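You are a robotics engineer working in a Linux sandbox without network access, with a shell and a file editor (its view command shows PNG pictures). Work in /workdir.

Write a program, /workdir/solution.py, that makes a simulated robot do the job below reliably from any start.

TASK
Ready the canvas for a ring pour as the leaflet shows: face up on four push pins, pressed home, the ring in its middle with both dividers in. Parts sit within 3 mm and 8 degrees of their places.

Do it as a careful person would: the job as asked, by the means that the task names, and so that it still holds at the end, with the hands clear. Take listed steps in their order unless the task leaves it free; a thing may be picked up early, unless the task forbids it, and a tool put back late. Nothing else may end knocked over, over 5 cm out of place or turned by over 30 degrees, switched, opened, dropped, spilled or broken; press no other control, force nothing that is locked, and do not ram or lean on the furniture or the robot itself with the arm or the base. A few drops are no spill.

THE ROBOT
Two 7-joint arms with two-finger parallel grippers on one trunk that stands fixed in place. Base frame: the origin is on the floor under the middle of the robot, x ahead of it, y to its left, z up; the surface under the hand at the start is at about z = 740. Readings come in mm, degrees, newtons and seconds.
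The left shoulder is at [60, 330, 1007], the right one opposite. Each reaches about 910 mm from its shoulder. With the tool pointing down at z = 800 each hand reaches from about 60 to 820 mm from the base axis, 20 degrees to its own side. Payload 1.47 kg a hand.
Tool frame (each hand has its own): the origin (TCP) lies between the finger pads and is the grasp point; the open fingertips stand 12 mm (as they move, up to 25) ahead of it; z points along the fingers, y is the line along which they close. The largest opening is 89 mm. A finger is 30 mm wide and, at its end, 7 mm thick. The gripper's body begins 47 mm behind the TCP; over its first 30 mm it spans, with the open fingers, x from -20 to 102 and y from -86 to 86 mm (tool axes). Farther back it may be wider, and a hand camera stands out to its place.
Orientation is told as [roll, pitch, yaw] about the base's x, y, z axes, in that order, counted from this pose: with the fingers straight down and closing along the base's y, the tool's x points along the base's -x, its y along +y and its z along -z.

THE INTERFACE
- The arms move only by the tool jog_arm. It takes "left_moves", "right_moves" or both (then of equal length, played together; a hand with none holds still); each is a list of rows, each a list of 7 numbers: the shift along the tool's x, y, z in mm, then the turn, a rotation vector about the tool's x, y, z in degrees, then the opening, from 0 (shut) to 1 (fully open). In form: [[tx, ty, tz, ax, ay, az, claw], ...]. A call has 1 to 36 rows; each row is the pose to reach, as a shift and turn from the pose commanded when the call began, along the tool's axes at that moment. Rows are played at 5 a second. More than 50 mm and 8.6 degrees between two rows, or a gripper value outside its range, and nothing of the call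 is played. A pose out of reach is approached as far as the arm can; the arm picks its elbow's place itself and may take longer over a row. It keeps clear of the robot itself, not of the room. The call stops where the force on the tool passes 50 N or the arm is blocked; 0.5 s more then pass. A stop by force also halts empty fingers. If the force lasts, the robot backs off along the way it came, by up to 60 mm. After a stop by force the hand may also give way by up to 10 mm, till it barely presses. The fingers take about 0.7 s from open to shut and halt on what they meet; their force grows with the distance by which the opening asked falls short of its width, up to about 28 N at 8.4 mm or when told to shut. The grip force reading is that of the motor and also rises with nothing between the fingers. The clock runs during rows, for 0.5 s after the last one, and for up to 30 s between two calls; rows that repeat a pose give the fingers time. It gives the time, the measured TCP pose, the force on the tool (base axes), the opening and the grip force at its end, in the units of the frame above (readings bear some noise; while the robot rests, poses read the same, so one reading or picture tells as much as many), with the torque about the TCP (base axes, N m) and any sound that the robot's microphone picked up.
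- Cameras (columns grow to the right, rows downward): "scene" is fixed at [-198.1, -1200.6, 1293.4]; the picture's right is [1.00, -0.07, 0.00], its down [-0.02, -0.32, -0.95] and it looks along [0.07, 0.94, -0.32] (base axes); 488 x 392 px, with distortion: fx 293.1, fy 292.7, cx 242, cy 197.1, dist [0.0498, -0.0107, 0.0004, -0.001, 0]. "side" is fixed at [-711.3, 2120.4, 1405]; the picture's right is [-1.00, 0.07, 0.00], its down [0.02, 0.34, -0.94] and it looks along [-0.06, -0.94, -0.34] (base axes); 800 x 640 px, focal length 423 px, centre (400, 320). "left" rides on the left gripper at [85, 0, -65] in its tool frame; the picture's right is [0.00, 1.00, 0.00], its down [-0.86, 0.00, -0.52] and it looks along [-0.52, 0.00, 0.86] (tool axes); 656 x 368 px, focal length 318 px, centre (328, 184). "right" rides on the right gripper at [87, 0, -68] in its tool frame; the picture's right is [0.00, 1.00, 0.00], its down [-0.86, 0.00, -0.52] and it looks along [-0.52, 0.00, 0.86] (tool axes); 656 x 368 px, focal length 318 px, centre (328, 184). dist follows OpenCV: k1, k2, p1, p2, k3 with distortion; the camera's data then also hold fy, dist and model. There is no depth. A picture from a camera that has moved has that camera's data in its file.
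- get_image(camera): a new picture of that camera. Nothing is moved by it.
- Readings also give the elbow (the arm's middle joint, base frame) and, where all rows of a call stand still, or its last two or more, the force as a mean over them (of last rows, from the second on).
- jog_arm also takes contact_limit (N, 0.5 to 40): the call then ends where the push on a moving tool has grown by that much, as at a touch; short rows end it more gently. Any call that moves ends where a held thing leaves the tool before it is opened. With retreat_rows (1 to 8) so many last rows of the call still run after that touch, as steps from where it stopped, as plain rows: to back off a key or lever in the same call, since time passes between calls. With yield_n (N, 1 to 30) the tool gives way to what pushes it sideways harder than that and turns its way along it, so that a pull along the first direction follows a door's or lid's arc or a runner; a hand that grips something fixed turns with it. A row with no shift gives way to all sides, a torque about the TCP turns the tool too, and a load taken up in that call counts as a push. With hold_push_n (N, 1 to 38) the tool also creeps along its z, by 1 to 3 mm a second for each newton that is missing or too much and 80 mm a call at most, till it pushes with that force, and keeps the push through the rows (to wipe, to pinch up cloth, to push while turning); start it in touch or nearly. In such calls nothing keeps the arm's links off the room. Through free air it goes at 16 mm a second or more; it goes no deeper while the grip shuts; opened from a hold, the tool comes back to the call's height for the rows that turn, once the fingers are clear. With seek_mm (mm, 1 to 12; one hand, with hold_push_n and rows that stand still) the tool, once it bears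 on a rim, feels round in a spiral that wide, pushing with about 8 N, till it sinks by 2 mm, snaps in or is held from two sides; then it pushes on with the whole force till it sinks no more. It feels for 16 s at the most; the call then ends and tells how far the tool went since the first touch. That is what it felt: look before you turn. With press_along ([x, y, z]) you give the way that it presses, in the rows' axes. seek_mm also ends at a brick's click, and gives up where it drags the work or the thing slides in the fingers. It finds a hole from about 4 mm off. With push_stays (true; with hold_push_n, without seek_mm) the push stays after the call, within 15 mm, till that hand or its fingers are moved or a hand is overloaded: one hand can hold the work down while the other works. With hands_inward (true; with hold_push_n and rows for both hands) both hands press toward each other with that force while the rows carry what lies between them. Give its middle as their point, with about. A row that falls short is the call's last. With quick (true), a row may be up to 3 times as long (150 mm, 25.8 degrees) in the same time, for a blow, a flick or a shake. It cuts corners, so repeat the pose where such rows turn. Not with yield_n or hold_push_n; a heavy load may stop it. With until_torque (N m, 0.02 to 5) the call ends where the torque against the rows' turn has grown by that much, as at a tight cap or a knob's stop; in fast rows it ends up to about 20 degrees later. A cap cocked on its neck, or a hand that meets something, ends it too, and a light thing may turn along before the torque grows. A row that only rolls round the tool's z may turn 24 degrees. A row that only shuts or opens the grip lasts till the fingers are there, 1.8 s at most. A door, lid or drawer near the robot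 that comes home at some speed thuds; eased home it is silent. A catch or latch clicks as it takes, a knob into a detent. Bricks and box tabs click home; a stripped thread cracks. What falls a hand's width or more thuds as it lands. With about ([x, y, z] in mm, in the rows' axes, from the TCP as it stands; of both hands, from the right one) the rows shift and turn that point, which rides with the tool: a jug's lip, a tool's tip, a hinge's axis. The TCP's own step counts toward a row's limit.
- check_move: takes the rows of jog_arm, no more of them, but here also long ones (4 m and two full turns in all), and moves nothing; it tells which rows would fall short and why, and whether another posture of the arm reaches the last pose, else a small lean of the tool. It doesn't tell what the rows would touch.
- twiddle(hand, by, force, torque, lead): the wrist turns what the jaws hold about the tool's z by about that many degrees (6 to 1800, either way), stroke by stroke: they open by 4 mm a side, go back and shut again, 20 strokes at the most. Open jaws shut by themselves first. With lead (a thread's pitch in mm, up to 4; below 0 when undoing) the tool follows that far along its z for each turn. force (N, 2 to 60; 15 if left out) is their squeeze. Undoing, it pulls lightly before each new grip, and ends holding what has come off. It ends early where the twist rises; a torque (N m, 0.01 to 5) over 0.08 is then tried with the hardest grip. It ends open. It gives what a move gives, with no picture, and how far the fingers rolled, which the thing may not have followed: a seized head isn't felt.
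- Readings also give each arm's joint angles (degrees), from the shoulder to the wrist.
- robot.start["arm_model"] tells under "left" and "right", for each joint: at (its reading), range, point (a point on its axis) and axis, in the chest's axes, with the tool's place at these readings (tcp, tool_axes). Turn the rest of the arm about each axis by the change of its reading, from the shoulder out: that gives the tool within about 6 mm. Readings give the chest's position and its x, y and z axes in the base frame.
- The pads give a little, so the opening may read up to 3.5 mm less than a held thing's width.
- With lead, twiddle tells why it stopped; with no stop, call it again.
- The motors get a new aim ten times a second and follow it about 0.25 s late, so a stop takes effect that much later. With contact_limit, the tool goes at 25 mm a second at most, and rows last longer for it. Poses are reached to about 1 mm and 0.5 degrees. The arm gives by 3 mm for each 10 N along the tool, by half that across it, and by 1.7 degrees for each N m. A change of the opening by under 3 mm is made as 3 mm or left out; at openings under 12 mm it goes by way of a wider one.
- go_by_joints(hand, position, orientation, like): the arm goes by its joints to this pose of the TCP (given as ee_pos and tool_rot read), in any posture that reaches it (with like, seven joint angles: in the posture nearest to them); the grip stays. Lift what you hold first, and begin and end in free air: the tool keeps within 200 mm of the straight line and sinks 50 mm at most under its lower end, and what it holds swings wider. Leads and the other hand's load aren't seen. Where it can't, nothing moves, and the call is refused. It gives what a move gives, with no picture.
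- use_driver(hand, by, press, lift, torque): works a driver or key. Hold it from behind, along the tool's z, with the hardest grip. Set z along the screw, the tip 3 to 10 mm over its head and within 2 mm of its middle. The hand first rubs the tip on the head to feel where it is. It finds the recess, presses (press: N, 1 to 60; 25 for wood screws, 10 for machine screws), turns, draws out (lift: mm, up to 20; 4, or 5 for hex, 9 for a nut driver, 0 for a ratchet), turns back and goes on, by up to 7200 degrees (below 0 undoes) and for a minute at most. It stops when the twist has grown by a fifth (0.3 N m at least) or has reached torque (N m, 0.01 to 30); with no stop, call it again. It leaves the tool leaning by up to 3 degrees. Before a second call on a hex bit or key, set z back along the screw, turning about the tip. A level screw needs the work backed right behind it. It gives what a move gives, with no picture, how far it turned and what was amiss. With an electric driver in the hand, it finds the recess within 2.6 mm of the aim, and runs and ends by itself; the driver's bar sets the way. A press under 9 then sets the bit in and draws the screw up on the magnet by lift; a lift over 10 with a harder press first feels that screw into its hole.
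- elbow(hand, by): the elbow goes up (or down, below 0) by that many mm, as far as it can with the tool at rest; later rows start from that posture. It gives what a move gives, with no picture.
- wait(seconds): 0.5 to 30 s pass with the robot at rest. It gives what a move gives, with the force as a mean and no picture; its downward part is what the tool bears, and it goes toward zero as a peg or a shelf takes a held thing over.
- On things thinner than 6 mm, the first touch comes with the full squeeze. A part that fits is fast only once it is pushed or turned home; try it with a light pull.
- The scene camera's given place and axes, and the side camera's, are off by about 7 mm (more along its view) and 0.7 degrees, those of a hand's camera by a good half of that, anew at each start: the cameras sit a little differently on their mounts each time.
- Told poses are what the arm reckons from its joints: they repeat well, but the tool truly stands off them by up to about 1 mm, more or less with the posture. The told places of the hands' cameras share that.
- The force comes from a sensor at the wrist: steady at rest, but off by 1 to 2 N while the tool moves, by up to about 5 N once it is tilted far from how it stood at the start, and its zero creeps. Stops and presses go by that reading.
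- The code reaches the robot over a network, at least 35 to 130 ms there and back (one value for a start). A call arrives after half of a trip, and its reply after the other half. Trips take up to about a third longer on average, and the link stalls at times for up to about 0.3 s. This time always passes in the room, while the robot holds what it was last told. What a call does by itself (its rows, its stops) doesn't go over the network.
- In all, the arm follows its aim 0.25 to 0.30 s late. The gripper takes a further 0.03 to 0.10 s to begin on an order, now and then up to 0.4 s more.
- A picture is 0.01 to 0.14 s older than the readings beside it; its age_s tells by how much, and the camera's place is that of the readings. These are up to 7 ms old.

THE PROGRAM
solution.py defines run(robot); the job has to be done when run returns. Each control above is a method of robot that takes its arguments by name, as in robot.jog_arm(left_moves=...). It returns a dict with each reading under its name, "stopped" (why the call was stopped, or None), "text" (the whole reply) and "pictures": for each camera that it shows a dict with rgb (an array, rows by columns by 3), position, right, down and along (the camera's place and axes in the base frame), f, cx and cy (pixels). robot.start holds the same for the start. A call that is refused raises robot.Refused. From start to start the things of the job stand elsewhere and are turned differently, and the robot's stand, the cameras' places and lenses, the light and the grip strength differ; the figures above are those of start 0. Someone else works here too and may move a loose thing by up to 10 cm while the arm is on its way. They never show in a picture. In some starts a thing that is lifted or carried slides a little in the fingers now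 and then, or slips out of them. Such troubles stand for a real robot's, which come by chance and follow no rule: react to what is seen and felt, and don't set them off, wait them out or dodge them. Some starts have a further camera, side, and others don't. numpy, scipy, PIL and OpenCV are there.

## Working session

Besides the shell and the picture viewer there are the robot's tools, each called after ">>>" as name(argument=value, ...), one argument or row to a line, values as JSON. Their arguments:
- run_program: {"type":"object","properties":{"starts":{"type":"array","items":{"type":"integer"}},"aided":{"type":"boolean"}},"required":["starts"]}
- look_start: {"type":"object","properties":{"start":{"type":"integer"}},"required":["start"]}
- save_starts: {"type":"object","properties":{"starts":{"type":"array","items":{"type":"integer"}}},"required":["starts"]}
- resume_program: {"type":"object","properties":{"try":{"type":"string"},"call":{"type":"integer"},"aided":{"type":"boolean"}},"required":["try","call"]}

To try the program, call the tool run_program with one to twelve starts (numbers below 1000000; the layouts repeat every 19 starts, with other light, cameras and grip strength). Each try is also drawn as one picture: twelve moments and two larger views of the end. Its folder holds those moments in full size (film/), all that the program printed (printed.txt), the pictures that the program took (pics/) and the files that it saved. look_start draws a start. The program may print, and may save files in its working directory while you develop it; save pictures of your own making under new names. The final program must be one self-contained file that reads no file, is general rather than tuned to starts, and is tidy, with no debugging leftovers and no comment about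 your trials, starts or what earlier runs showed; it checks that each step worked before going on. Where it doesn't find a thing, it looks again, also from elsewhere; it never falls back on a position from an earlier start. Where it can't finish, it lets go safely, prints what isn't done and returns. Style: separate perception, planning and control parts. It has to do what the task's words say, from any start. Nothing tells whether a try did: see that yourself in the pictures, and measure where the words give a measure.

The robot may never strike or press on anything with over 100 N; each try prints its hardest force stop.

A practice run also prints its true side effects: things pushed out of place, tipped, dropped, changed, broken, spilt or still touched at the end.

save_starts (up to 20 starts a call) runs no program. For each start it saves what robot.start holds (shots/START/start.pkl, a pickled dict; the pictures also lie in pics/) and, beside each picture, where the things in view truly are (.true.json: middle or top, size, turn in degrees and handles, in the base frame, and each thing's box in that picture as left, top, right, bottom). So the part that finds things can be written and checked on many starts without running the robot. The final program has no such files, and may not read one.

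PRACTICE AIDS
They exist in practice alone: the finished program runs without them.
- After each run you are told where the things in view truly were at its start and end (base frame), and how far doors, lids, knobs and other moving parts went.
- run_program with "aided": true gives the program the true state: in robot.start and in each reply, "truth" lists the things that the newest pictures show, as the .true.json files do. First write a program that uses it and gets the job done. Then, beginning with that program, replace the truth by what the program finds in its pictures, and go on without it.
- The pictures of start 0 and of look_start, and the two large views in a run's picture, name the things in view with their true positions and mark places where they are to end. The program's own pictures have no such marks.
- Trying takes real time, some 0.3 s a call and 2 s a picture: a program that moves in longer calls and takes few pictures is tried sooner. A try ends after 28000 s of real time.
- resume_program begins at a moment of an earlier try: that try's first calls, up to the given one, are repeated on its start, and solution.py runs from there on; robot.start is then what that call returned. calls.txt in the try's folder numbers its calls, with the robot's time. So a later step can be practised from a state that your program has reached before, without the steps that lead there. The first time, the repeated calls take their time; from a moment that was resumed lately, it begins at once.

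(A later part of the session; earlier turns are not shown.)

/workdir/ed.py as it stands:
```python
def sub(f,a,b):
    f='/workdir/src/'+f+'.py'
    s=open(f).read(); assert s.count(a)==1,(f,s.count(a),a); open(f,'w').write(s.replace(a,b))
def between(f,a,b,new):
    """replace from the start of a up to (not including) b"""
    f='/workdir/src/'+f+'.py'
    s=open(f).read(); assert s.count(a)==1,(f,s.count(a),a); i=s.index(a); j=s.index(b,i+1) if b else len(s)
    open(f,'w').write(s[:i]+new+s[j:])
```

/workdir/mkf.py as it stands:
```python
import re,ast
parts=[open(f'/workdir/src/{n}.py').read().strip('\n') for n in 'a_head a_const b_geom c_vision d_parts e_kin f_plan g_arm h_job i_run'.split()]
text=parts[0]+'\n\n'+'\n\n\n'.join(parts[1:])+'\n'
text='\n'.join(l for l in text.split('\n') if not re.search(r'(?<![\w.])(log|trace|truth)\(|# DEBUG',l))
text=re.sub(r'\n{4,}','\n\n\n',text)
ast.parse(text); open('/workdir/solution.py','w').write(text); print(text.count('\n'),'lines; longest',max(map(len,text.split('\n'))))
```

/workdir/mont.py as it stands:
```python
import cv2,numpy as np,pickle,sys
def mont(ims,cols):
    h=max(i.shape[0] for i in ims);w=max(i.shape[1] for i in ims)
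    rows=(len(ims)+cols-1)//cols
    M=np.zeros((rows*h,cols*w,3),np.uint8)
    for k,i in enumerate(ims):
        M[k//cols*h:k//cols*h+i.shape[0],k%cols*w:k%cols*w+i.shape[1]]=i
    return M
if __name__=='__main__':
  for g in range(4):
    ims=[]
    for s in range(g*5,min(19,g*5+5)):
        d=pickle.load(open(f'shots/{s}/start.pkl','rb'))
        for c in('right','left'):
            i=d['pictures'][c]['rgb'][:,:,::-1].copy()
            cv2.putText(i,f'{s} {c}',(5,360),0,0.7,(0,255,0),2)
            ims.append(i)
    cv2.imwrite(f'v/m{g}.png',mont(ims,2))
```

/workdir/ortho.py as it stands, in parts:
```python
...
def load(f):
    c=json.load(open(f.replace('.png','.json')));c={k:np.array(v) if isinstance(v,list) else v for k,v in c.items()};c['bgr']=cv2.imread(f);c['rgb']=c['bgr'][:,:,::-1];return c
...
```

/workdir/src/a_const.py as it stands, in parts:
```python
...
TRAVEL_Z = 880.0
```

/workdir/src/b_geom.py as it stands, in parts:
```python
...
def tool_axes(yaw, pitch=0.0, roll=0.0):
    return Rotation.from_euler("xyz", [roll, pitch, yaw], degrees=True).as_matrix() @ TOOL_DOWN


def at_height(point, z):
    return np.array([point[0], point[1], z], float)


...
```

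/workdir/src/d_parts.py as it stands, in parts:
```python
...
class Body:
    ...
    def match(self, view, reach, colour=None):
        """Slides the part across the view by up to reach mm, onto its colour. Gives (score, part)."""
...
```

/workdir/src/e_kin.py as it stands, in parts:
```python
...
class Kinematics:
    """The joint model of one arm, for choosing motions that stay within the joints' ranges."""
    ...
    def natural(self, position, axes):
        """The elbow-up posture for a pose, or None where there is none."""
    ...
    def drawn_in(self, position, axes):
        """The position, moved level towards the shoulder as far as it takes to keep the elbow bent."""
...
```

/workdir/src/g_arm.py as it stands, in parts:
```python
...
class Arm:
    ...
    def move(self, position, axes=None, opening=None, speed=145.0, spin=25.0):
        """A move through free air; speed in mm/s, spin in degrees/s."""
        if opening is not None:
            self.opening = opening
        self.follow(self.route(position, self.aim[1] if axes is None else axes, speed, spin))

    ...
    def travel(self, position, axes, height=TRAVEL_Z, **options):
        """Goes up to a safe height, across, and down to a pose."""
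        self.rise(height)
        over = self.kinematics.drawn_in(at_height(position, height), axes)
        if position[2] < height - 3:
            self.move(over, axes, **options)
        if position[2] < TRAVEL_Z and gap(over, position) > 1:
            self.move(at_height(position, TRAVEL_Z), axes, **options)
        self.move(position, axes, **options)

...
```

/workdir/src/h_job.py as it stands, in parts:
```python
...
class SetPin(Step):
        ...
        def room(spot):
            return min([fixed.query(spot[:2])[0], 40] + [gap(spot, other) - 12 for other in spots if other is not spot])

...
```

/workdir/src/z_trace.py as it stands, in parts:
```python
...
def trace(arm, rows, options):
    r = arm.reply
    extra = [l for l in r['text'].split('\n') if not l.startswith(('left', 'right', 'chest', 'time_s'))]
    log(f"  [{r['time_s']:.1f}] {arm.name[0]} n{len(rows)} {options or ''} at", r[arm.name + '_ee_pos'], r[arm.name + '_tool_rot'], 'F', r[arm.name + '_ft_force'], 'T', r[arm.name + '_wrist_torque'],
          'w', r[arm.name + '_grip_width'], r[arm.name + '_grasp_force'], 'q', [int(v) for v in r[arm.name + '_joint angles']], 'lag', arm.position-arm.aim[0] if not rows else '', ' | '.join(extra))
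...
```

```bash
cd /workdir && python - <<'E'
from ed import *
sub('g_arm','''            self.move(at_height(position, TRAVEL_Z), axes, **options)''','''            self.move(self.kinematics.drawn_in(at_height(position, TRAVEL_Z), axes), axes, **options)''')
E
cat > t62.py <<'E'
import glob,re,numpy as np,sys
np.set_printoptions(precision=2,suppress=True,linewidth=150)
def tr(l):
    m=re.match(r'\s+TRUTH (.*?) \[(.*?)\] (\S+) (\S+) \[(.*?)\]',l);return m[1],np.array(eval(m[2]))
R=[];S=[]
for d in sum((glob.glob(f'runs/{k}_*') for k in sys.argv[1:]),[]):
    L=open(d+'/trace.txt').read().split('\n')
    if 'END' not in L: continue
    T=dict(map(tr,[x for x in L[L.index('END'):] if 'TRUTH' in x]))
    try: c=T['primed canvas'];row=[(T[k]-c)[:2] for k in ('pouring ring','pink divider','teal divider')]
    except KeyError: continue
    e={};k=0
    for l in L:
        if l.startswith('CHECKPOINT'): k=int(l.split()[1])
        if l.startswith('ring error'): e[k]=np.array(l[l.index('[')+1:l.index(']')].split(),float)[:2]
    first9=[l for l in L[[i for i,l in enumerate(L) if l.startswith('CHECKPOINT 9')][0]:] if l.startswith('ring error')][0]
    f9=np.array(first9[first9.index('[')+1:first9.index(']')].split(),float)[:2]
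    R.append(np.r_[tuple(row)+(e[9],)]);S.append(np.r_[e[6],e[8]-e[6],f9-e[8]])
R=np.array(R);S=np.array(S)
print('true ring,pink,teal, measured: mean',R.mean(0),'\nstd',R.std(0));print('true-measured',(R[:,:2]-R[:,6:]).mean(0),(R[:,:2]-R[:,6:]).std(0))
print('after set, by pink, by teal',S.mean(0),S.std(0));print(np.sort(np.linalg.norm(R[:,6:],axis=1)))
E
python t62.py 040 043
```

```text
true ring,pink,teal, measured: mean [ 0.17  0.08  0.42 -0.04  0.62 -0.08  0.1  -0.04] 
std [0.75 0.86 0.86 0.98 1.03 1.   0.65 0.71]
true-measured [0.07 0.12] [0.38 0.47]
after set, by pink, by teal [0.03 0.04 0.32 0.13 0.16 0.31] [0.48 0.72 1.05 0.77 0.41 0.69]
[0.29 0.32 0.33 0.46 0.49 0.49 0.49 0.55 0.56 0.69 0.69 0.71 0.96 1.02 1.06 1.06 1.1  1.24 1.31 1.32 1.36 1.47 1.52 1.54]
```

```bash
cd /workdir && python mkf.py && python lint.py && cp solution.py final_v3.py && cp -r src src_bak7
```

```text
2474 lines; longest 120
unused def run 2465
unused local set_down 1754 {'arm'}
undefined set()
```

>>> run_program(
  starts=[104,105,106,107,108,109,110,111,112,113,114,115],
)

```text
start 104: the program ran to its end; ended at 881 s after 556 calls; force stops 0; side effects: none; picture: runs/044_start104/film.png
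truly, at the start (base frame, mm): primed canvas middle [513.0, -3.0, 755.0], turned -90.0 degrees; pouring ring middle [535.0, -325.0, 769.0], turned -54.0 degrees; pink divider middle [554.0, -192.0, 776.0], turned 0.0 degrees; teal divider middle [554.0, -262.0, 776.0], turned 0.0 degrees; push pin middle [586.0, 188.0, 755.0], turned 61.0 degrees; push pin middle [554.0, 302.0, 755.0], turned -5.0 degrees; push pin middle [588.0, 150.0, 755.0], turned 35.0 degrees; push pin middle [402.0, 192.0, 755.0], turned 109.0 degrees; canvas work board middle [491.0, -3.0, 751.0], turned -90.0 degrees
truly, at the end (base frame, mm): primed canvas middle [510.0, -4.0, 777.0], turned -107.0 degrees; pouring ring middle [511.0, -4.0, 809.0], turned -18.0 degrees; pink divider middle [512.0, -5.0, 818.0], turned -107.0 degrees; teal divider middle [512.0, -5.0, 818.0], turned -18.0 degrees; push pin middle [403.0, -61.0, 762.0], turned 129.0 degrees; push pin middle [453.0, 104.0, 762.0], turned 58.0 degrees; push pin middle [567.0, -111.0, 762.0], turned 62.0 degrees; push pin middle [618.0, 54.0, 762.0], turned 63.0 degrees; teal mailer left inner wall middle [485.0, -681.0, 741.0], turned to 0.0 degrees (shut 90.0, open 0.0); teal mailer left wall top middle [485.0, -715.0, 741.0], turned to 0.0 degrees (shut 90.0, open 0.0)
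truly, parts that move: teal mailer left inner wall turns from 90 (shut) to 0 (open) degrees: 0 at the start, 0 to 0 on the way, 0 at the end; teal mailer left wall top turns from 90 (shut) to 0 (open) degrees: 0 at the start, 0 to 0 on the way, 0 at the end; teal mailer left outer wall turns from 90 (shut) to 0 (open) degrees: -0 at the start, -0 to -0 on the way, -0 at the end; teal mailer left back ear turns from 90 (shut) to 0 (open) degrees: 0 at the start, 0 to 0 on the way, 0 at the end

start 105: the program ran to its end; ended at 860 s after 538 calls; force stops 0; side effects: none; picture: runs/044_start105/film.png
truly, at the start (base frame, mm): primed canvas middle [466.0, -101.0, 755.0], turned -90.0 degrees; pouring ring middle [415.0, -373.0, 769.0], turned -166.0 degrees; pink divider middle [507.0, -290.0, 776.0], turned 0.0 degrees; teal divider middle [507.0, -360.0, 776.0], turned 0.0 degrees; push pin middle [445.0, 35.0, 755.0], turned 158.0 degrees; push pin middle [538.0, 140.0, 755.0], turned -31.0 degrees; push pin middle [506.0, 78.0, 755.0], turned 176.0 degrees; push pin middle [303.0, 44.0, 755.0], turned 103.0 degrees; canvas work board middle [444.0, -101.0, 751.0], turned -90.0 degrees
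truly, at the end (base frame, mm): primed canvas middle [464.0, -108.0, 777.0], turned -89.0 degrees; pouring ring middle [463.0, -106.0, 809.0], turned 180.0 degrees; pink divider middle [462.0, -106.0, 818.0], turned -90.0 degrees; teal divider middle [463.0, -106.0, 818.0], turned 0.0 degrees; push pin middle [379.0, -195.0, 762.0], turned 80.0 degrees; push pin middle [377.0, -22.0, 763.0], turned 103.0 degrees; push pin middle [551.0, -193.0, 762.0], turned 77.0 degrees; push pin middle [549.0, -20.0, 762.0], turned 102.0 degrees; teal mailer left inner wall middle [435.0, -781.0, 741.0], turned to 0.0 degrees (shut 90.0, open 0.0); teal mailer left wall top middle [435.0, -815.0, 741.0], turned to 0.0 degrees (shut 90.0, open 0.0)
truly, parts that move: teal mailer left inner wall turns from 90 (shut) to 0 (open) degrees: 0 at the start, 0 to 0 on the way, 0 at the end; teal mailer left wall top turns from 90 (shut) to 0 (open) degrees: 0 at the start, 0 to 0 on the way, 0 at the end

start 106: the program ran to its end; ended at 879 s after 537 calls; force stops 0; side effects: none; picture: runs/044_start106/film.png
truly, at the start (base frame, mm): primed canvas middle [463.0, -163.0, 755.0], turned -90.0 degrees; pouring ring middle [324.0, -420.0, 769.0], turned 25.0 degrees; pink divider middle [502.0, -353.0, 776.0], turned 0.0 degrees; teal divider middle [502.0, -423.0, 776.0], turned 0.0 degrees; push pin middle [317.0, -36.0, 755.0], turned 137.0 degrees; push pin middle [401.0, -16.0, 755.0], turned 25.0 degrees; push pin middle [470.0, -16.0, 755.0], turned -38.0 degrees; push pin middle [506.0, 68.0, 755.0], turned 110.0 degrees; canvas work board middle [441.0, -163.0, 751.0], turned -90.0 degrees; leaflet middle [747.0, -178.0, 873.0], turned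 -87.0 degrees
truly, at the end (base frame, mm): primed canvas middle [457.0, -170.0, 777.0], turned -90.0 degrees; pouring ring middle [457.0, -171.0, 809.0], turned 0.0 degrees; pink divider middle [458.0, -172.0, 818.0], turned -90.0 degrees; teal divider middle [458.0, -171.0, 818.0], turned 0.0 degrees; push pin middle [371.0, -84.0, 762.0], turned 101.0 degrees; push pin middle [370.0, -256.0, 762.0], turned 77.0 degrees; push pin middle [544.0, -85.0, 762.0], turned 107.0 degrees; push pin middle [543.0, -257.0, 763.0], turned 88.0 degrees; teal mailer left inner wall middle [435.0, -781.0, 741.0], turned to 0.0 degrees (shut 90.0, open 0.0); teal mailer left wall top middle [435.0, -815.0, 741.0], turned to 0.0 degrees (shut 90.0, open 0.0); teal mailer left outer wall middle [435.0, -850.0, 741.0], turned to -0.0 degrees (shut 90.0, open 0.0); teal mailer left front ear middle [349.0, -860.0, 741.0], turned to -0.0 degrees (shut 90.0, open 0.0); teal mailer left back ear middle [522.0, -860.0, 741.0], turned to 0.0 degrees (shut 90.0, open 0.0)
truly, parts that move: teal mailer left inner wall turns from 90 (shut) to 0 (open) degrees: 0 at the start, 0 to 0 on the way, 0 at the end; teal mailer left wall top turns from 90 (shut) to 0 (open) degrees: 0 at the start, 0 to 0 on the way, 0 at the end; teal mailer left outer wall turns from 90 (shut) to 0 (open) degrees: -0 at the start, -0 to -0 on the way, -0 at the end; teal mailer left front ear turns from 90 (shut) to 0 (open) degrees: -0 at the start, -0 to -0 on the way, -0 at the end; teal mailer left back ear turns from 90 (shut) to 0 (open) degrees: 0 at the start, 0 to 0 on the way, 0 at the end

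start 107: the program ran to its end; ended at 934 s after 546 calls; force stops 0; side effects: none; picture: runs/044_start107/film.png
truly, at the start (base frame, mm): primed canvas middle [422.0, -10.0, 755.0], turned -90.0 degrees; pouring ring middle [337.0, -295.0, 769.0], turned -119.0 degrees; pink divider middle [463.0, -200.0, 776.0], turned 0.0 degrees; teal divider middle [463.0, -270.0, 776.0], turned 0.0 degrees; push pin middle [276.0, -43.0, 755.0], turned 116.0 degrees; push pin middle [335.0, 191.0, 755.0], turned -124.0 degrees; push pin middle [523.0, 259.0, 755.0], turned 113.0 degrees; push pin middle [480.0, 234.0, 755.0], turned -23.0 degrees; canvas work board middle [400.0, -10.0, 751.0], turned -90.0 degrees; leaflet middle [698.0, -84.0, 873.0], turned -94.0 degrees
truly, at the end (base frame, mm): primed canvas middle [415.0, -17.0, 778.0], turned -90.0 degrees; pouring ring middle [415.0, -17.0, 810.0], turned -92.0 degrees; pink divider middle [415.0, -17.0, 818.0], turned -92.0 degrees; teal divider middle [415.0, -16.0, 818.0], turned -2.0 degrees; push pin middle [502.0, -103.0, 762.0], turned 100.0 degrees; push pin middle [329.0, -103.0, 762.0], turned -96.0 degrees; push pin middle [502.0, 69.0, 762.0], turned 79.0 degrees; push pin middle [329.0, 69.0, 763.0], turned 82.0 degrees; teal mailer left inner wall middle [385.0, -681.0, 741.0], turned to 0.0 degrees (shut 90.0, open 0.0); teal mailer left wall top middle [385.0, -715.0, 741.0], turned to 0.0 degrees (shut 90.0, open 0.0); teal mailer left outer wall middle [385.0, -750.0, 741.0], turned to -0.0 degrees (shut 90.0, open 0.0)
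truly, parts that move: teal mailer left inner wall turns from 90 (shut) to 0 (open) degrees: 0 at the start, 0 to 0 on the way, 0 at the end; teal mailer left outer wall turns from 90 (shut) to 0 (open) degrees: -0 at the start, -0 to -0 on the way, -0 at the end; teal mailer left wall top turns from 90 (shut) to 0 (open) degrees: 0 at the start, 0 to 0 on the way, 0 at the end

start 108: the program ran to its end; ended at 861 s after 539 calls; force stops 0; side effects: none; picture: runs/044_start108/film.png
truly, at the start (base frame, mm): primed canvas middle [472.0, -60.0, 755.0], turned -90.0 degrees; pouring ring middle [542.0, -396.0, 769.0], turned -111.0 degrees; pink divider middle [513.0, -250.0, 776.0], turned 0.0 degrees; teal divider middle [513.0, -320.0, 776.0], turned 0.0 degrees; push pin middle [364.0, 83.0, 755.0], turned 141.0 degrees; push pin middle [447.0, 109.0, 755.0], turned 134.0 degrees; push pin middle [370.0, 267.0, 755.0], turned -27.0 degrees; push pin middle [511.0, 215.0, 755.0], turned 69.0 degrees; canvas work board middle [450.0, -60.0, 751.0], turned -90.0 degrees; leaflet middle [762.0, -124.0, 873.0], turned -93.0 degrees
truly, at the end (base frame, mm): primed canvas middle [469.0, -65.0, 777.0], turned -90.0 degrees; pouring ring middle [469.0, -64.0, 809.0], turned -91.0 degrees; pink divider middle [468.0, -63.0, 818.0], turned -91.0 degrees; teal divider middle [469.0, -64.0, 818.0], turned -1.0 degrees; push pin middle [383.0, -151.0, 762.0], turned 123.0 degrees; push pin middle [383.0, 21.0, 762.0], turned 102.0 degrees; push pin middle [555.0, -152.0, 762.0], turned 80.0 degrees; teal mailer left inner wall middle [435.0, -731.0, 741.0], turned to 0.0 degrees (shut 90.0, open 0.0); teal mailer left wall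 top middle [435.0, -765.0, 741.0], turned to 0.0 degrees (shut 90.0, open 0.0); teal mailer left outer wall middle [435.0, -800.0, 741.0], turned to -0.0 degrees (shut 90.0, open 0.0)
truly, parts that move: teal mailer left inner wall turns from 90 (shut) to 0 (open) degrees: 0 at the start, 0 to 0 on the way, 0 at the end; teal mailer left wall top turns from 90 (shut) to 0 (open) degrees: 0 at the start, 0 to 0 on the way, 0 at the end; teal mailer left outer wall turns from 90 (shut) to 0 (open) degrees: -0 at the start, -0 to -0 on the way, -0 at the end; teal mailer left back ear turns from 90 (shut) to 0 (open) degrees: 0 at the start, 0 to 0 on the way, 0 at the end; teal mailer left lid wing turns from 90 (shut) to 0 (open) degrees: 0 at the start, 0 to 0 on the way, 0 at the end

start 109: the program ran to its end; ended at 897 s after 537 calls; force stops 0; side effects: none; picture: runs/044_start109/film.png
truly, at the start (base frame, mm): primed canvas middle [468.0, -75.0, 755.0], turned -89.0 degrees; pouring ring middle [592.0, -327.0, 769.0], turned -177.0 degrees; pink divider middle [510.0, -264.0, 776.0], turned 1.0 degrees; teal divider middle [511.0, -334.0, 776.0], turned 1.0 degrees; push pin middle [320.0, 146.0, 755.0], turned 93.0 degrees; push pin middle [395.0, 196.0, 755.0], turned -18.0 degrees; push pin middle [354.0, 90.0, 755.0], turned -98.0 degrees; push pin middle [506.0, 145.0, 755.0], turned -63.0 degrees; canvas work board middle [446.0, -75.0, 751.0], turned -89.0 degrees
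truly, at the end (base frame, mm): primed canvas middle [464.0, -82.0, 777.0], turned -89.0 degrees; pouring ring middle [464.0, -81.0, 809.0], turned -179.0 degrees; pink divider middle [464.0, -81.0, 818.0], turned -89.0 degrees; teal divider middle [464.0, -81.0, 818.0], turned 1.0 degrees; push pin middle [376.0, 3.0, 762.0], turned 102.0 degrees; push pin middle [552.0, -166.0, 762.0], turned 108.0 degrees; push pin middle [549.0, 6.0, 762.0], turned 82.0 degrees; push pin middle [380.0, -169.0, 762.0], turned 103.0 degrees; teal mailer left inner wall middle [435.0, -731.0, 741.0], turned to 0.0 degrees (shut 90.0, open 0.0); teal mailer left wall top middle [435.0, -765.0, 741.0], turned to 0.0 degrees (shut 90.0, open 0.0); teal mailer left outer wall middle [435.0, -800.0, 741.0], turned to -0.0 degrees (shut 90.0, open 0.0); teal mailer left front ear middle [349.0, -810.0, 741.0], turned to -0.0 degrees (shut 90.0, open 0.0)
truly, parts that move: teal mailer left inner wall turns from 90 (shut) to 0 (open) degrees: 0 at the start, 0 to 0 on the way, 0 at the end; teal mailer left wall top turns from 90 (shut) to 0 (open) degrees: 0 at the start, 0 to 0 on the way, 0 at the end; teal mailer left outer wall turns from 90 (shut) to 0 (open) degrees: -0 at the start, -0 to -0 on the way, -0 at the end; teal mailer left front ear turns from 90 (shut) to 0 (open) degrees: -0 at the start, -0 to -0 on the way, -0 at the end

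start 110: the program ran to its end; ended at 859 s after 526 calls; force stops 0; side effects: none; picture: runs/044_start110/film.png
truly, at the start (base frame, mm): primed canvas middle [461.0, 85.0, 755.0], turned -90.0 degrees; pouring ring middle [350.0, -194.0, 769.0], turned -120.0 degrees; pink divider middle [501.0, -105.0, 776.0], turned 0.0 degrees; teal divider middle [500.0, -175.0, 776.0], turned 0.0 degrees; push pin middle [574.0, 308.0, 755.0], turned -48.0 degrees; push pin middle [337.0, 22.0, 755.0], turned 64.0 degrees; push pin middle [589.0, 231.0, 755.0], turned 74.0 degrees; canvas work board middle [439.0, 85.0, 751.0], turned -90.0 degrees; leaflet middle [763.0, 84.0, 873.0], turned -95.0 degrees
truly, at the end (base frame, mm): primed canvas middle [457.0, 78.0, 777.0], turned -91.0 degrees; pouring ring middle [458.0, 80.0, 809.0], turned -90.0 degrees; pink divider middle [458.0, 80.0, 818.0], turned -90.0 degrees; teal divider middle [459.0, 80.0, 818.0], turned 0.0 degrees; push pin middle [370.0, -7.0, 762.0], turned 76.0 degrees; teal mailer left inner wall middle [435.0, -581.0, 741.0], turned to 0.0 degrees (shut 90.0, open 0.0); teal mailer left wall top middle [435.0, -615.0, 741.0], turned to 0.0 degrees (shut 90.0, open 0.0); teal mailer left outer wall middle [435.0, -650.0, 741.0], turned to -0.0 degrees (shut 90.0, open 0.0)
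truly, parts that move: teal mailer left inner wall turns from 90 (shut) to 0 (open) degrees: 0 at the start, 0 to 0 on the way, 0 at the end; teal mailer left wall top turns from 90 (shut) to 0 (open) degrees: 0 at the start, 0 to 0 on the way, 0 at the end; teal mailer left outer wall turns from 90 (shut) to 0 (open) degrees: -0 at the start, -0 to -0 on the way, -0 at the end; teal mailer left front ear turns from 90 (shut) to 0 (open) degrees: -0 at the start, -0 to -0 on the way, -0 at the end

start 111: the program ran to its end; ended at 866 s after 547 calls; force stops 0; side effects: none; picture: runs/044_start111/film.png
truly, at the start (base frame, mm): primed canvas middle [472.0, -60.0, 755.0], turned -90.0 degrees; pouring ring middle [438.0, -242.0, 769.0], turned 8.0 degrees; pink divider middle [513.0, -250.0, 776.0], turned 0.0 degrees; teal divider middle [513.0, -320.0, 776.0], turned 0.0 degrees; push pin middle [537.0, 67.0, 755.0], turned 14.0 degrees; push pin middle [573.0, 93.0, 755.0], turned 25.0 degrees; canvas work board middle [450.0, -60.0, 751.0], turned -90.0 degrees; leaflet middle [749.0, -148.0, 873.0], turned -95.0 degrees
truly, at the end (base frame, mm): primed canvas middle [463.0, -57.0, 778.0], turned -90.0 degrees; pouring ring middle [463.0, -56.0, 810.0], turned 0.0 degrees; pink divider middle [463.0, -55.0, 818.0], turned -90.0 degrees; teal divider middle [464.0, -56.0, 818.0], turned 0.0 degrees; push pin middle [377.0, -143.0, 763.0], turned 79.0 degrees; teal mailer left inner wall middle [435.0, -731.0, 741.0], turned to 0.0 degrees (shut 90.0, open 0.0); teal mailer left wall top middle [435.0, -765.0, 741.0], turned to 0.0 degrees (shut 90.0, open 0.0); teal mailer left outer wall middle [435.0, -800.0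, 741.0], turned to -0.0 degrees (shut 90.0, open 0.0)
truly, parts that move: teal mailer left inner wall turns from 90 (shut) to 0 (open) degrees: 0 at the start, 0 to 0 on the way, 0 at the end; teal mailer left wall top turns from 90 (shut) to 0 (open) degrees: 0 at the start, 0 to 0 on the way, 0 at the end; teal mailer left outer wall turns from 90 (shut) to 0 (open) degrees: -0 at the start, -0 to -0 on the way, -0 at the end

start 112: the program ran to its end; ended at 947 s after 573 calls; force stops 0; side effects: none; picture: runs/044_start112/film.png
truly, at the start (base frame, mm): primed canvas middle [422.0, -10.0, 755.0], turned -90.0 degrees; pouring ring middle [369.0, -309.0, 769.0], turned -33.0 degrees; pink divider middle [463.0, -200.0, 776.0], turned 0.0 degrees; teal divider middle [463.0, -270.0, 776.0], turned 0.0 degrees; push pin middle [329.0, 154.0, 755.0], turned -168.0 degrees; push pin middle [280.0, 41.0, 755.0], turned 129.0 degrees; push pin middle [337.0, 250.0, 755.0], turned 13.0 degrees; canvas work board middle [400.0, -10.0, 751.0], turned -90.0 degrees; leaflet middle [708.0, -21.0, 873.0], turned -86.0 degrees
truly, at the end (base frame, mm): primed canvas middle [418.0, -16.0, 778.0], turned -90.0 degrees; pouring ring middle [418.0, -15.0, 810.0], turned -1.0 degrees; pink divider middle [419.0, -15.0, 818.0], turned -91.0 degrees; teal divider middle [418.0, -15.0, 818.0], turned -1.0 degrees; push pin middle [331.0, -102.0, 762.0], turned 100.0 degrees; push pin middle [504.0, -103.0, 762.0], turned 125.0 degrees; teal mailer left inner wall middle [385.0, -681.0, 741.0], turned to 0.0 degrees (shut 90.0, open 0.0); teal mailer left wall top middle [385.0, -715.0, 741.0], turned to 0.0 degrees (shut 90.0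, open 0.0); teal mailer left outer wall middle [385.0, -750.0, 741.0], turned to -0.0 degrees (shut 90.0, open 0.0)
truly, parts that move: teal mailer left inner wall turns from 90 (shut) to 0 (open) degrees: 0 at the start, 0 to 0 on the way, 0 at the end; teal mailer left outer wall turns from 90 (shut) to 0 (open) degrees: -0 at the start, -0 to -0 on the way, -0 at the end; teal mailer left wall top turns from 90 (shut) to 0 (open) degrees: 0 at the start, 0 to 0 on the way, 0 at the end

start 113: the program ran to its end; ended at 947 s after 589 calls; force stops 0; side effects: none; picture: runs/044_start113/film.png
truly, at the start (base frame, mm): primed canvas middle [472.0, 90.0, 755.0], turned -90.0 degrees; pouring ring middle [570.0, -240.0, 769.0], turned -54.0 degrees; pink divider middle [513.0, -100.0, 776.0], turned 0.0 degrees; teal divider middle [513.0, -170.0, 776.0], turned 0.0 degrees; push pin middle [533.0, 398.0, 755.0], turned 85.0 degrees; push pin middle [557.0, 272.0, 755.0], turned 12.0 degrees; push pin middle [570.0, 219.0, 755.0], turned 27.0 degrees; canvas work board middle [450.0, 90.0, 751.0], turned -90.0 degrees; leaflet middle [756.0, 174.0, 873.0], turned -93.0 degrees
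truly, at the end (base frame, mm): primed canvas middle [466.0, 83.0, 777.0], turned -90.0 degrees; pouring ring middle [466.0, 83.0, 809.0], turned -90.0 degrees; pink divider middle [466.0, 84.0, 818.0], turned -90.0 degrees; teal divider middle [466.0, 84.0, 818.0], turned 0.0 degrees; push pin middle [380.0, -3.0, 762.0], turned 73.0 degrees; teal mailer left inner wall middle [435.0, -581.0, 741.0], turned to 0.0 degrees (shut 90.0, open 0.0); teal mailer left wall top middle [435.0, -615.0, 741.0], turned to 0.0 degrees (shut 90.0, open 0.0); teal mailer left outer wall middle [435.0, -650.0, 741.0], turned to -0.0 degrees (shut 90.0, open 0.0)
truly, parts that move: teal mailer left inner wall turns from 90 (shut) to 0 (open) degrees: 0 at the start, 0 to 0 on the way, 0 at the end; teal mailer left wall top turns from 90 (shut) to 0 (open) degrees: 0 at the start, 0 to 0 on the way, 0 at the end; teal mailer left outer wall turns from 90 (shut) to 0 (open) degrees: -0 at the start, -0 to -0 on the way, -0 at the end; teal mailer left front ear turns from 90 (shut) to 0 (open) degrees: -0 at the start, -0 to -0 on the way, -0 at the end; teal mailer left back ear turns from 90 (shut) to 0 (open) degrees: 0 at the start, 0 to 0 on the way, 0 at the end; teal mailer left lid wing turns from 90 (shut) to 0 (open) degrees: 0 at the start, 0 to 0 on the way, 0 at the end

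start 114: the program ran to its end; ended at 2107 s after 921 calls; force stops 0; side effects: none; picture: runs/044_start114/film.png
truly, at the start (base frame, mm): primed canvas middle [422.0, -10.0, 755.0], turned -90.0 degrees; pouring ring middle [287.0, -213.0, 769.0], turned 61.0 degrees; pink divider middle [463.0, -200.0, 776.0], turned 0.0 degrees; teal divider middle [463.0, -270.0, 776.0], turned 0.0 degrees; push pin middle [330.0, 211.0, 755.0], turned -171.0 degrees; push pin middle [494.0, 264.0, 755.0], turned 45.0 degrees; push pin middle [483.0, 211.0, 755.0], turned -32.0 degrees; push pin middle [390.0, 345.0, 755.0], turned 27.0 degrees; canvas work board middle [400.0, -10.0, 751.0], turned -90.0 degrees; leaflet middle [697.0, 4.0, 873.0], turned -96.0 degrees
truly, at the end (base frame, mm): primed canvas middle [422.0, -9.0, 755.0], turned -90.0 degrees; pouring ring middle [287.0, -213.0, 769.0], turned 61.0 degrees; pink divider middle [463.0, -200.0, 776.0], turned 0.0 degrees; teal divider middle [463.0, -270.0, 776.0], turned 0.0 degrees; push pin middle [281.0, 301.0, 755.0], turned -168.0 degrees; push pin middle [336.0, 78.0, 770.0], turned 97.0 degrees; push pin middle [508.0, -95.0, 771.0], turned 92.0 degrees; push pin middle [508.0, 78.0, 770.0], turned 101.0 degrees; teal mailer left inner wall middle [385.0, -681.0, 741.0], turned to 0.0 degrees (shut 90.0, open 0.0); teal mailer left wall top middle [385.0, -715.0, 741.0], turned to 0.0 degrees (shut 90.0, open 0.0)
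truly, parts that move: teal mailer left inner wall turns from 90 (shut) to 0 (open) degrees: 0 at the start, 0 to 0 on the way, 0 at the end; teal mailer left wall top turns from 90 (shut) to 0 (open) degrees: 0 at the start, 0 to 0 on the way, 0 at the end; teal mailer left outer wall turns from 90 (shut) to 0 (open) degrees: -0 at the start, -0 to -0 on the way, -0 at the end
Stopped, as there is no room to grip a pin. Not done: the pin at the near right corner; turning the canvas face up; standing the ring in the canvas's middle; putting the pink divider in; putting the teal divider in; checking the ring and its dividers.

start 115: the program ran to its end; ended at 897 s after 548 calls; force stops 0; side effects: none; picture: runs/044_start115/film.png
truly, at the start (base frame, mm): primed canvas middle [472.0, 90.0, 755.0], turned -90.0 degrees; pouring ring middle [340.0, -152.0, 769.0], turned -13.0 degrees; pink divider middle [513.0, -100.0, 776.0], turned 0.0 degrees; teal divider middle [513.0, -170.0, 776.0], turned 0.0 degrees; push pin middle [319.0, 229.0, 755.0], turned 107.0 degrees; push pin middle [471.0, -40.0, 755.0], turned 115.0 degrees; push pin middle [382.0, 414.0, 755.0], turned -150.0 degrees; canvas work board middle [450.0, 90.0, 751.0], turned -90.0 degrees
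truly, at the end (base frame, mm): primed canvas middle [468.0, 83.0, 777.0], turned -90.0 degrees; pouring ring middle [469.0, 82.0, 809.0], turned 0.0 degrees; pink divider middle [468.0, 82.0, 818.0], turned -90.0 degrees; teal divider middle [468.0, 83.0, 818.0], turned 0.0 degrees; push pin middle [382.0, -3.0, 762.0], turned 85.0 degrees; push pin middle [554.0, -4.0, 762.0], turned 101.0 degrees; teal mailer left inner wall middle [435.0, -581.0, 741.0], turned to 0.0 degrees (shut 90.0, open 0.0); teal mailer left wall top middle [435.0, -615.0, 741.0], turned to 0.0 degrees (shut 90.0, open 0.0); teal mailer left outer wall middle [435.0, -650.0, 741.0], turned to -0.0 degrees (shut 90.0, open 0.0)
truly, parts that move: teal mailer left inner wall turns from 90 (shut) to 0 (open) degrees: 0 at the start, 0 to 0 on the way, 0 at the end; teal mailer left wall top turns from 90 (shut) to 0 (open) degrees: 0 at the start, 0 to 0 on the way, 0 at the end; teal mailer left outer wall turns from 90 (shut) to 0 (open) degrees: -0 at the start, -0 to -0 on the way, -0 at the end; teal mailer left front ear turns from 90 (shut) to 0 (open) degrees: -0 at the start, -0 to -0 on the way, -0 at the end
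```

```bash
cd /workdir && ls runs/044_start114/pics/*.png | sed 's/.*\///;s/.png//' | sort -n | tail -n +45 | head -40 | tr '\n' ' '; cat > t63.py <<'E'
from off import *
st=pickle.load(open('shots/0/start.pkl','rb'))
K={n:Kinematics(st,n) for n in ('left','right')}
print(K['left'].limits.T)
for p in ((281,301),(260,330),(250,250),(240,330),(300,330)):
    print(p)
    for n in K:
      for z in (773,813,880,950):
        print('  ',n,z,[int(K[n].room(np.array([*p,z],float),tool_axes(y))) for y in range(0,360,45)],K[n].natural(np.array([*p,z],float),tool_axes(12)))
E
python t63.py
```

```text
308_left 313_left 324_left 328_left 332_left 344_left 349_left 361_left 365_left 377_left 382_left 393_left 398_left 410_left 415_left 419_left 431_left 435_left 447_left 451_left 463_left 467_left 479_left 483_left 495_left 499_left 504_left 515_left 520_left 531_left 535_left 547_left 551_left 563_left 567_left 579_left 583_left 588_left 599_left 603_left [[-175. -116. -175.   20. -175.  -95. -175.]
 [ 175.  118.  175.  181.  175.  178.  175.]]
(281, 301)
   left 773 [2, 2, 2, 2, 2, 2, 2, 2] [  16.16  -23.93  -13.25  178.16  -12.36   25.73 -152.82]
   left 813 [4, 4, 4, 4, 4, 4, 4, 4] [  17.68  -36.96  -14.41  176.43  -13.35   40.43 -151.68]
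   left 880 [11, 10, 10, 10, 10, 10, 10, 10] [  20.94  -49.93  -14.72  169.95  -13.02   59.7  -150.01]
   left 950 [15, 20, 20, 20, 20, 20, 20, 20] [  24.45  -54.79  -14.02  160.17  -11.88   74.13 -148.46]
   right 773 [50, 29, 23, 50, 50, 51, 51, 51] [  61.03   53.46   14.93   70.83  -14.21   57.47 -114.19]
   right 813 [49, 28, 22, 49, 50, 50, 50, 50] [  61.33   50.04   14.71   69.91  -12.78   61.61 -114.94]
   right 880 [45, 27, 21, 45, 45, 45, 45, 45] [  62.17   45.98   14.14   65.49  -10.79   69.75 -116.12]
   right 950 [35, 25, 19, 35, 35, 35, 35, 35] [  63.61   44.74   13.38   55.88   -9.51   80.31 -117.18]
(260, 330)
   left 773 [-1, -1, -1, -1, -1, -1, -1, -1] [   8.44  -31.39  -15.7   182.49  -16.91   29.02 -158.17]
   left 813 [0, 0, 0, 0, 0, 0, 0, 0] [  10.42  -45.97  -16.61  180.47  -16.75   45.53 -157.38]
   left 880 [7, 7, 7, 7, 7, 7, 7, 7] [  14.65  -58.55  -16.26  173.14  -15.27   65.16 -155.47]
   left 950 [10, 18, 18, 17, 17, 17, 18, 18] [  19.    -61.95  -14.97  162.65  -13.45   78.78 -153.51]
   right 773 [40, 31, 20, 40, 40, 40, 40, 40] [  64.91   58.98   14.75   60.66  -14.31   61.98 -112.53]
   right 813 [39, 30, 19, 39, 39, 39, 39, 39] [  65.2    55.82   14.53   59.52  -13.12   66.11 -113.12]
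   right 880 [33, 29, 18, 33, 33, 34, 34, 34] [  66.15   52.6    13.99   53.93  -11.49   74.62 -114.16]
   right 950 [19, 18, 16, 18, 19, 19, 19, 19] [  68.33   54.31   13.06   39.08  -10.58   87.38 -115.48]
(250, 250)
   left 773 [0, 0, 0, 0, 0, 0, 0, 0] [  30.06  -29.09  -12.72  181.4   -13.31   27.74 -137.28]
   left 813 [1, 1, 1, 1, 1, 1, 1, 1] [  31.66  -43.13  -13.63  179.48  -13.51   43.64 -136.51]
   left 880 [8, 8, 8, 8, 8, 8, 8, 8] [  35.07  -55.72  -13.58  172.4   -12.57   63.13 -134.92]
   left 950 [18, 18, 18, 18, 18, 18, 18, 18] [  38.62  -59.46  -12.68  162.12  -11.19   76.97 -133.35]
   right 773 [72, 31, 23, 65, 72, 72, 72, 72] [  60.44   41.49   14.     92.03  -12.45   48.02 -112.58]
   right 813 [71, 30, 21, 64, 71, 71, 71, 71] [  60.89   37.51   13.65   91.33  -10.45   52.42 -113.8 ]
   right 880 [67, 27, 19, 62, 67, 67, 68, 67] [  61.9    32.22   12.73   87.95   -7.75   60.69 -115.47]
   right 950 [61, 26, 17, 61, 61, 61, 61, 61] [  63.13   28.89   11.65   81.24   -5.94   70.48 -116.64]
(240, 330)
   left 773 [-5, -5, -5, -5, -5, -5, -5, -5] [   7.11  -39.84  -17.04  186.43  -19.77   33.75 -157.48]
   left 813 [-2, -3, -3, -3, -3, -3, -3, -3] [   9.63  -55.66  -17.64  184.02  -18.57   51.85 -156.81]
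   left 880 [5, 5, 4, 4, 4, 4, 4, 5] [  14.9   -66.78  -16.66  175.74  -16.19   70.87 -154.4 ]
   left 950 [12, 16, 16, 15, 15, 15, 16, 16] [  19.94  -68.29  -14.89  164.59  -13.92   83.23 -152.01]
   right 773 [43, 32, 19, 43, 43, 43, 43, 43] [  66.25   57.37   14.53   63.57  -14.03   60.66 -110.81]
   right 813 [42, 32, 18, 42, 42, 42, 42, 42] [  66.54   54.14   14.32   62.5   -12.8    64.79 -111.43]
   right 880 [37, 30, 17, 37, 37, 37, 37, 37] [  67.42   50.65   13.79   57.32  -11.11   73.15 -112.47]
   right 950 [24, 24, 15, 24, 24, 24, 24, 24] [  69.25   51.13   12.97   44.73  -10.1    84.95 -113.63]
(300, 330)
   left 773 [2, 6, 5, 5, 5, 5, 5, 6] [   9.23  -19.37  -12.57  174.92  -10.07   24.36 -161.47]
   left 813 [3, 7, 7, 7, 7, 7, 7, 7] [  10.71  -31.39  -14.05  173.35  -11.89   37.88 -159.91]
   left 880 [5, 13, 13, 13, 13, 13, 13, 13] [  13.74  -44.33  -14.8   167.37  -12.35   56.62 -158.09]
   left 950 [7, 22, 22, 22, 22, 22, 22, 22] [  17.04  -49.98  -14.42  158.08  -11.61   71.37 -156.59]
   right 773 [33, 27, 22, 33, 33, 33, 33, 33] [  62.62   63.11   15.13   53.06  -14.83   65.4  -116.12]
   right 813 [31, 26, 21, 31, 31, 31, 31, 31] [  62.94   60.16   14.89   51.65  -13.76   69.59 -116.64]
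   right 880 [24, 23, 20, 24, 24, 24, 24, 24] [  64.2    58.09   14.25   44.11  -12.3    78.87 -117.74]
   right 950 [-360, -360, -360, -360, -360, -360, -360, -360] None
```

```bash
cd /workdir && python - <<'E'
import cv2,numpy as np,json
d='runs/044_start114/pics/'
import glob
ks=sorted((int(f.split('/')[-1].split('_')[0]),f) for f in glob.glob(d+'*_left.png'))
sel=[f for k,f in ks if k>225][:9]+[ks[-3][1],ks[-2][1],ks[-1][1]]
ims=[]
for f in sel:
    im=cv2.resize(cv2.imread(f),None,fx=0.62,fy=0.62); c=json.load(open(f.replace('.png','.json')))
    cv2.putText(im,f.split('/')[-1][:-4]+' '+str([int(v) for v in c['position']]),(4,16),0,0.5,(0,255,255),2); ims.append(im)
cv2.imwrite('v/a.png',np.vstack([np.hstack(ims[i:i+4]) for i in range(0,12,4)]))
E
```

```text
(no output)
```

View /workdir/v/a.png

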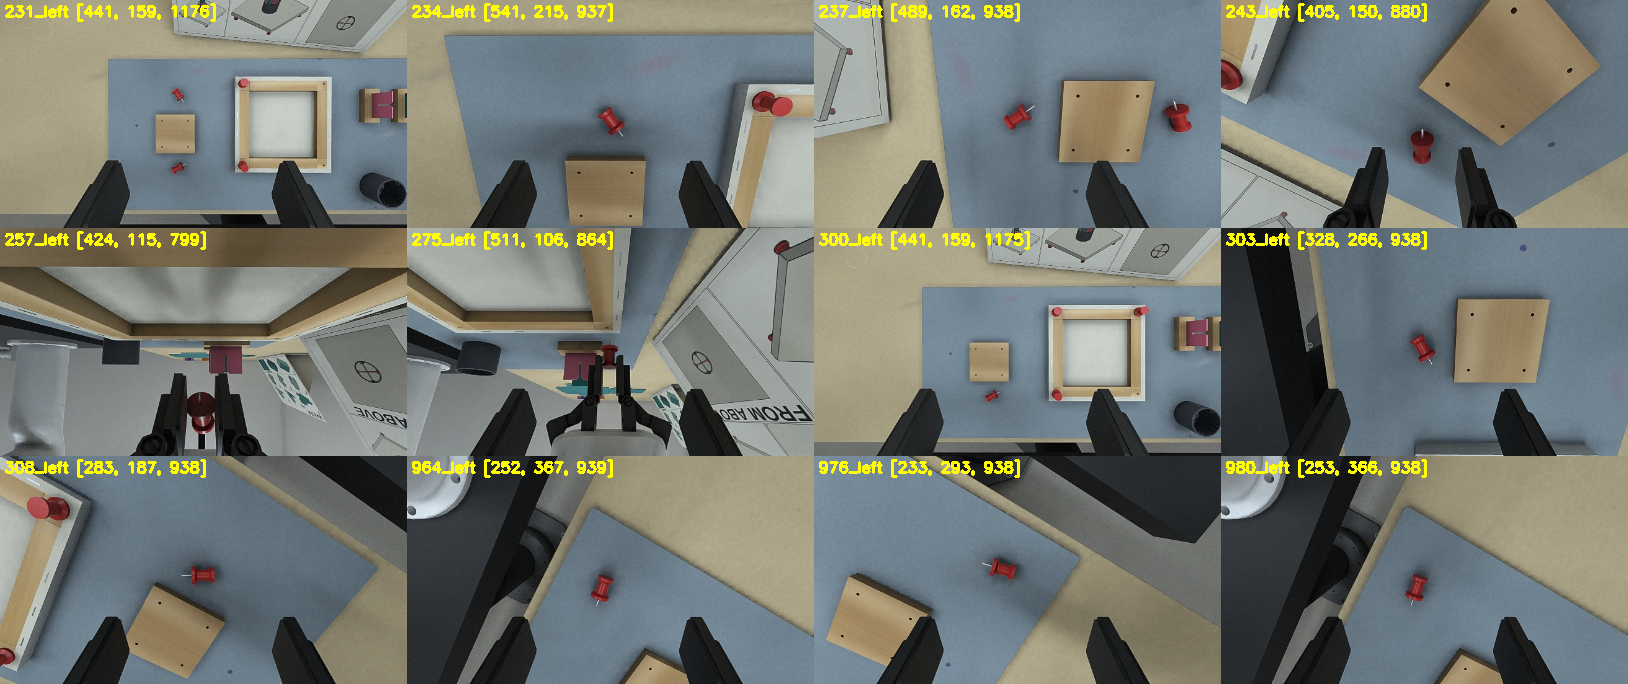

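```bash
cd /workdir && python - <<'E'
import cv2,numpy as np,json
d='runs/044_start114/pics/'
import glob
ks=sorted((int(f.split('/')[-1].split('_')[0]),f) for f in glob.glob(d+'*_left.png'))
sel=[f for k,f in ks if k>310][:8]
ims=[]
for f in sel:
    im=cv2.resize(cv2.imread(f),None,fx=0.62,fy=0.62); c=json.load(open(f.replace('.png','.json')))
    cv2.putText(im,f.split('/')[-1][:-4]+' '+str([int(v) for v in c['position']]),(4,16),0,0.5,(0,255,255),2); ims.append(im)
cv2.imwrite('v/a.png',np.vstack([np.hstack(ims[i:i+4]) for i in range(0,8,4)]))
E
sed -n 285,330p runs/044_start114/calls.txt | tr '\n' '|'
```

```text
285 463.1 s jog_arm|286 464.2 s wait|287 464.2 s get_image|288 470.7 s jog_arm|289 476.5 s jog_arm|290 477.6 s wait|291 477.7 s get_image|292 481.2 s jog_arm|293 482.9 s jog_arm|294 484.5 s jog_arm|295 487.9 s jog_arm|296 490.5 s jog_arm|297 491.9 s jog_arm|298 493.2 s jog_arm|299 499.5 s jog_arm|300 504.7 s jog_arm|301 505.8 s wait|302 505.9 s get_image|303 512.3 s jog_arm|304 518.1 s jog_arm|305 519.2 s wait|306 519.3 s get_image|307 522.7 s jog_arm|308 525.0 s jog_arm|309 526.6 s jog_arm|310 530.1 s jog_arm|311 532.9 s jog_arm|312 534.3 s jog_arm|313 535.5 s jog_arm|314 541.9 s jog_arm|315 546.5 s jog_arm|316 547.6 s wait|317 547.6 s get_image|318 554.1 s jog_arm|319 559.9 s jog_arm|320 561.0 s wait|321 561.1 s get_image|322 564.5 s jog_arm|323 566.7 s jog_arm|324 568.3 s jog_arm|325 571.8 s jog_arm|326 574.4 s jog_arm|327 575.8 s jog_arm|328 577.0 s jog_arm|329 583.2 s jog_arm|330 588.0 s jog_arm|
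```

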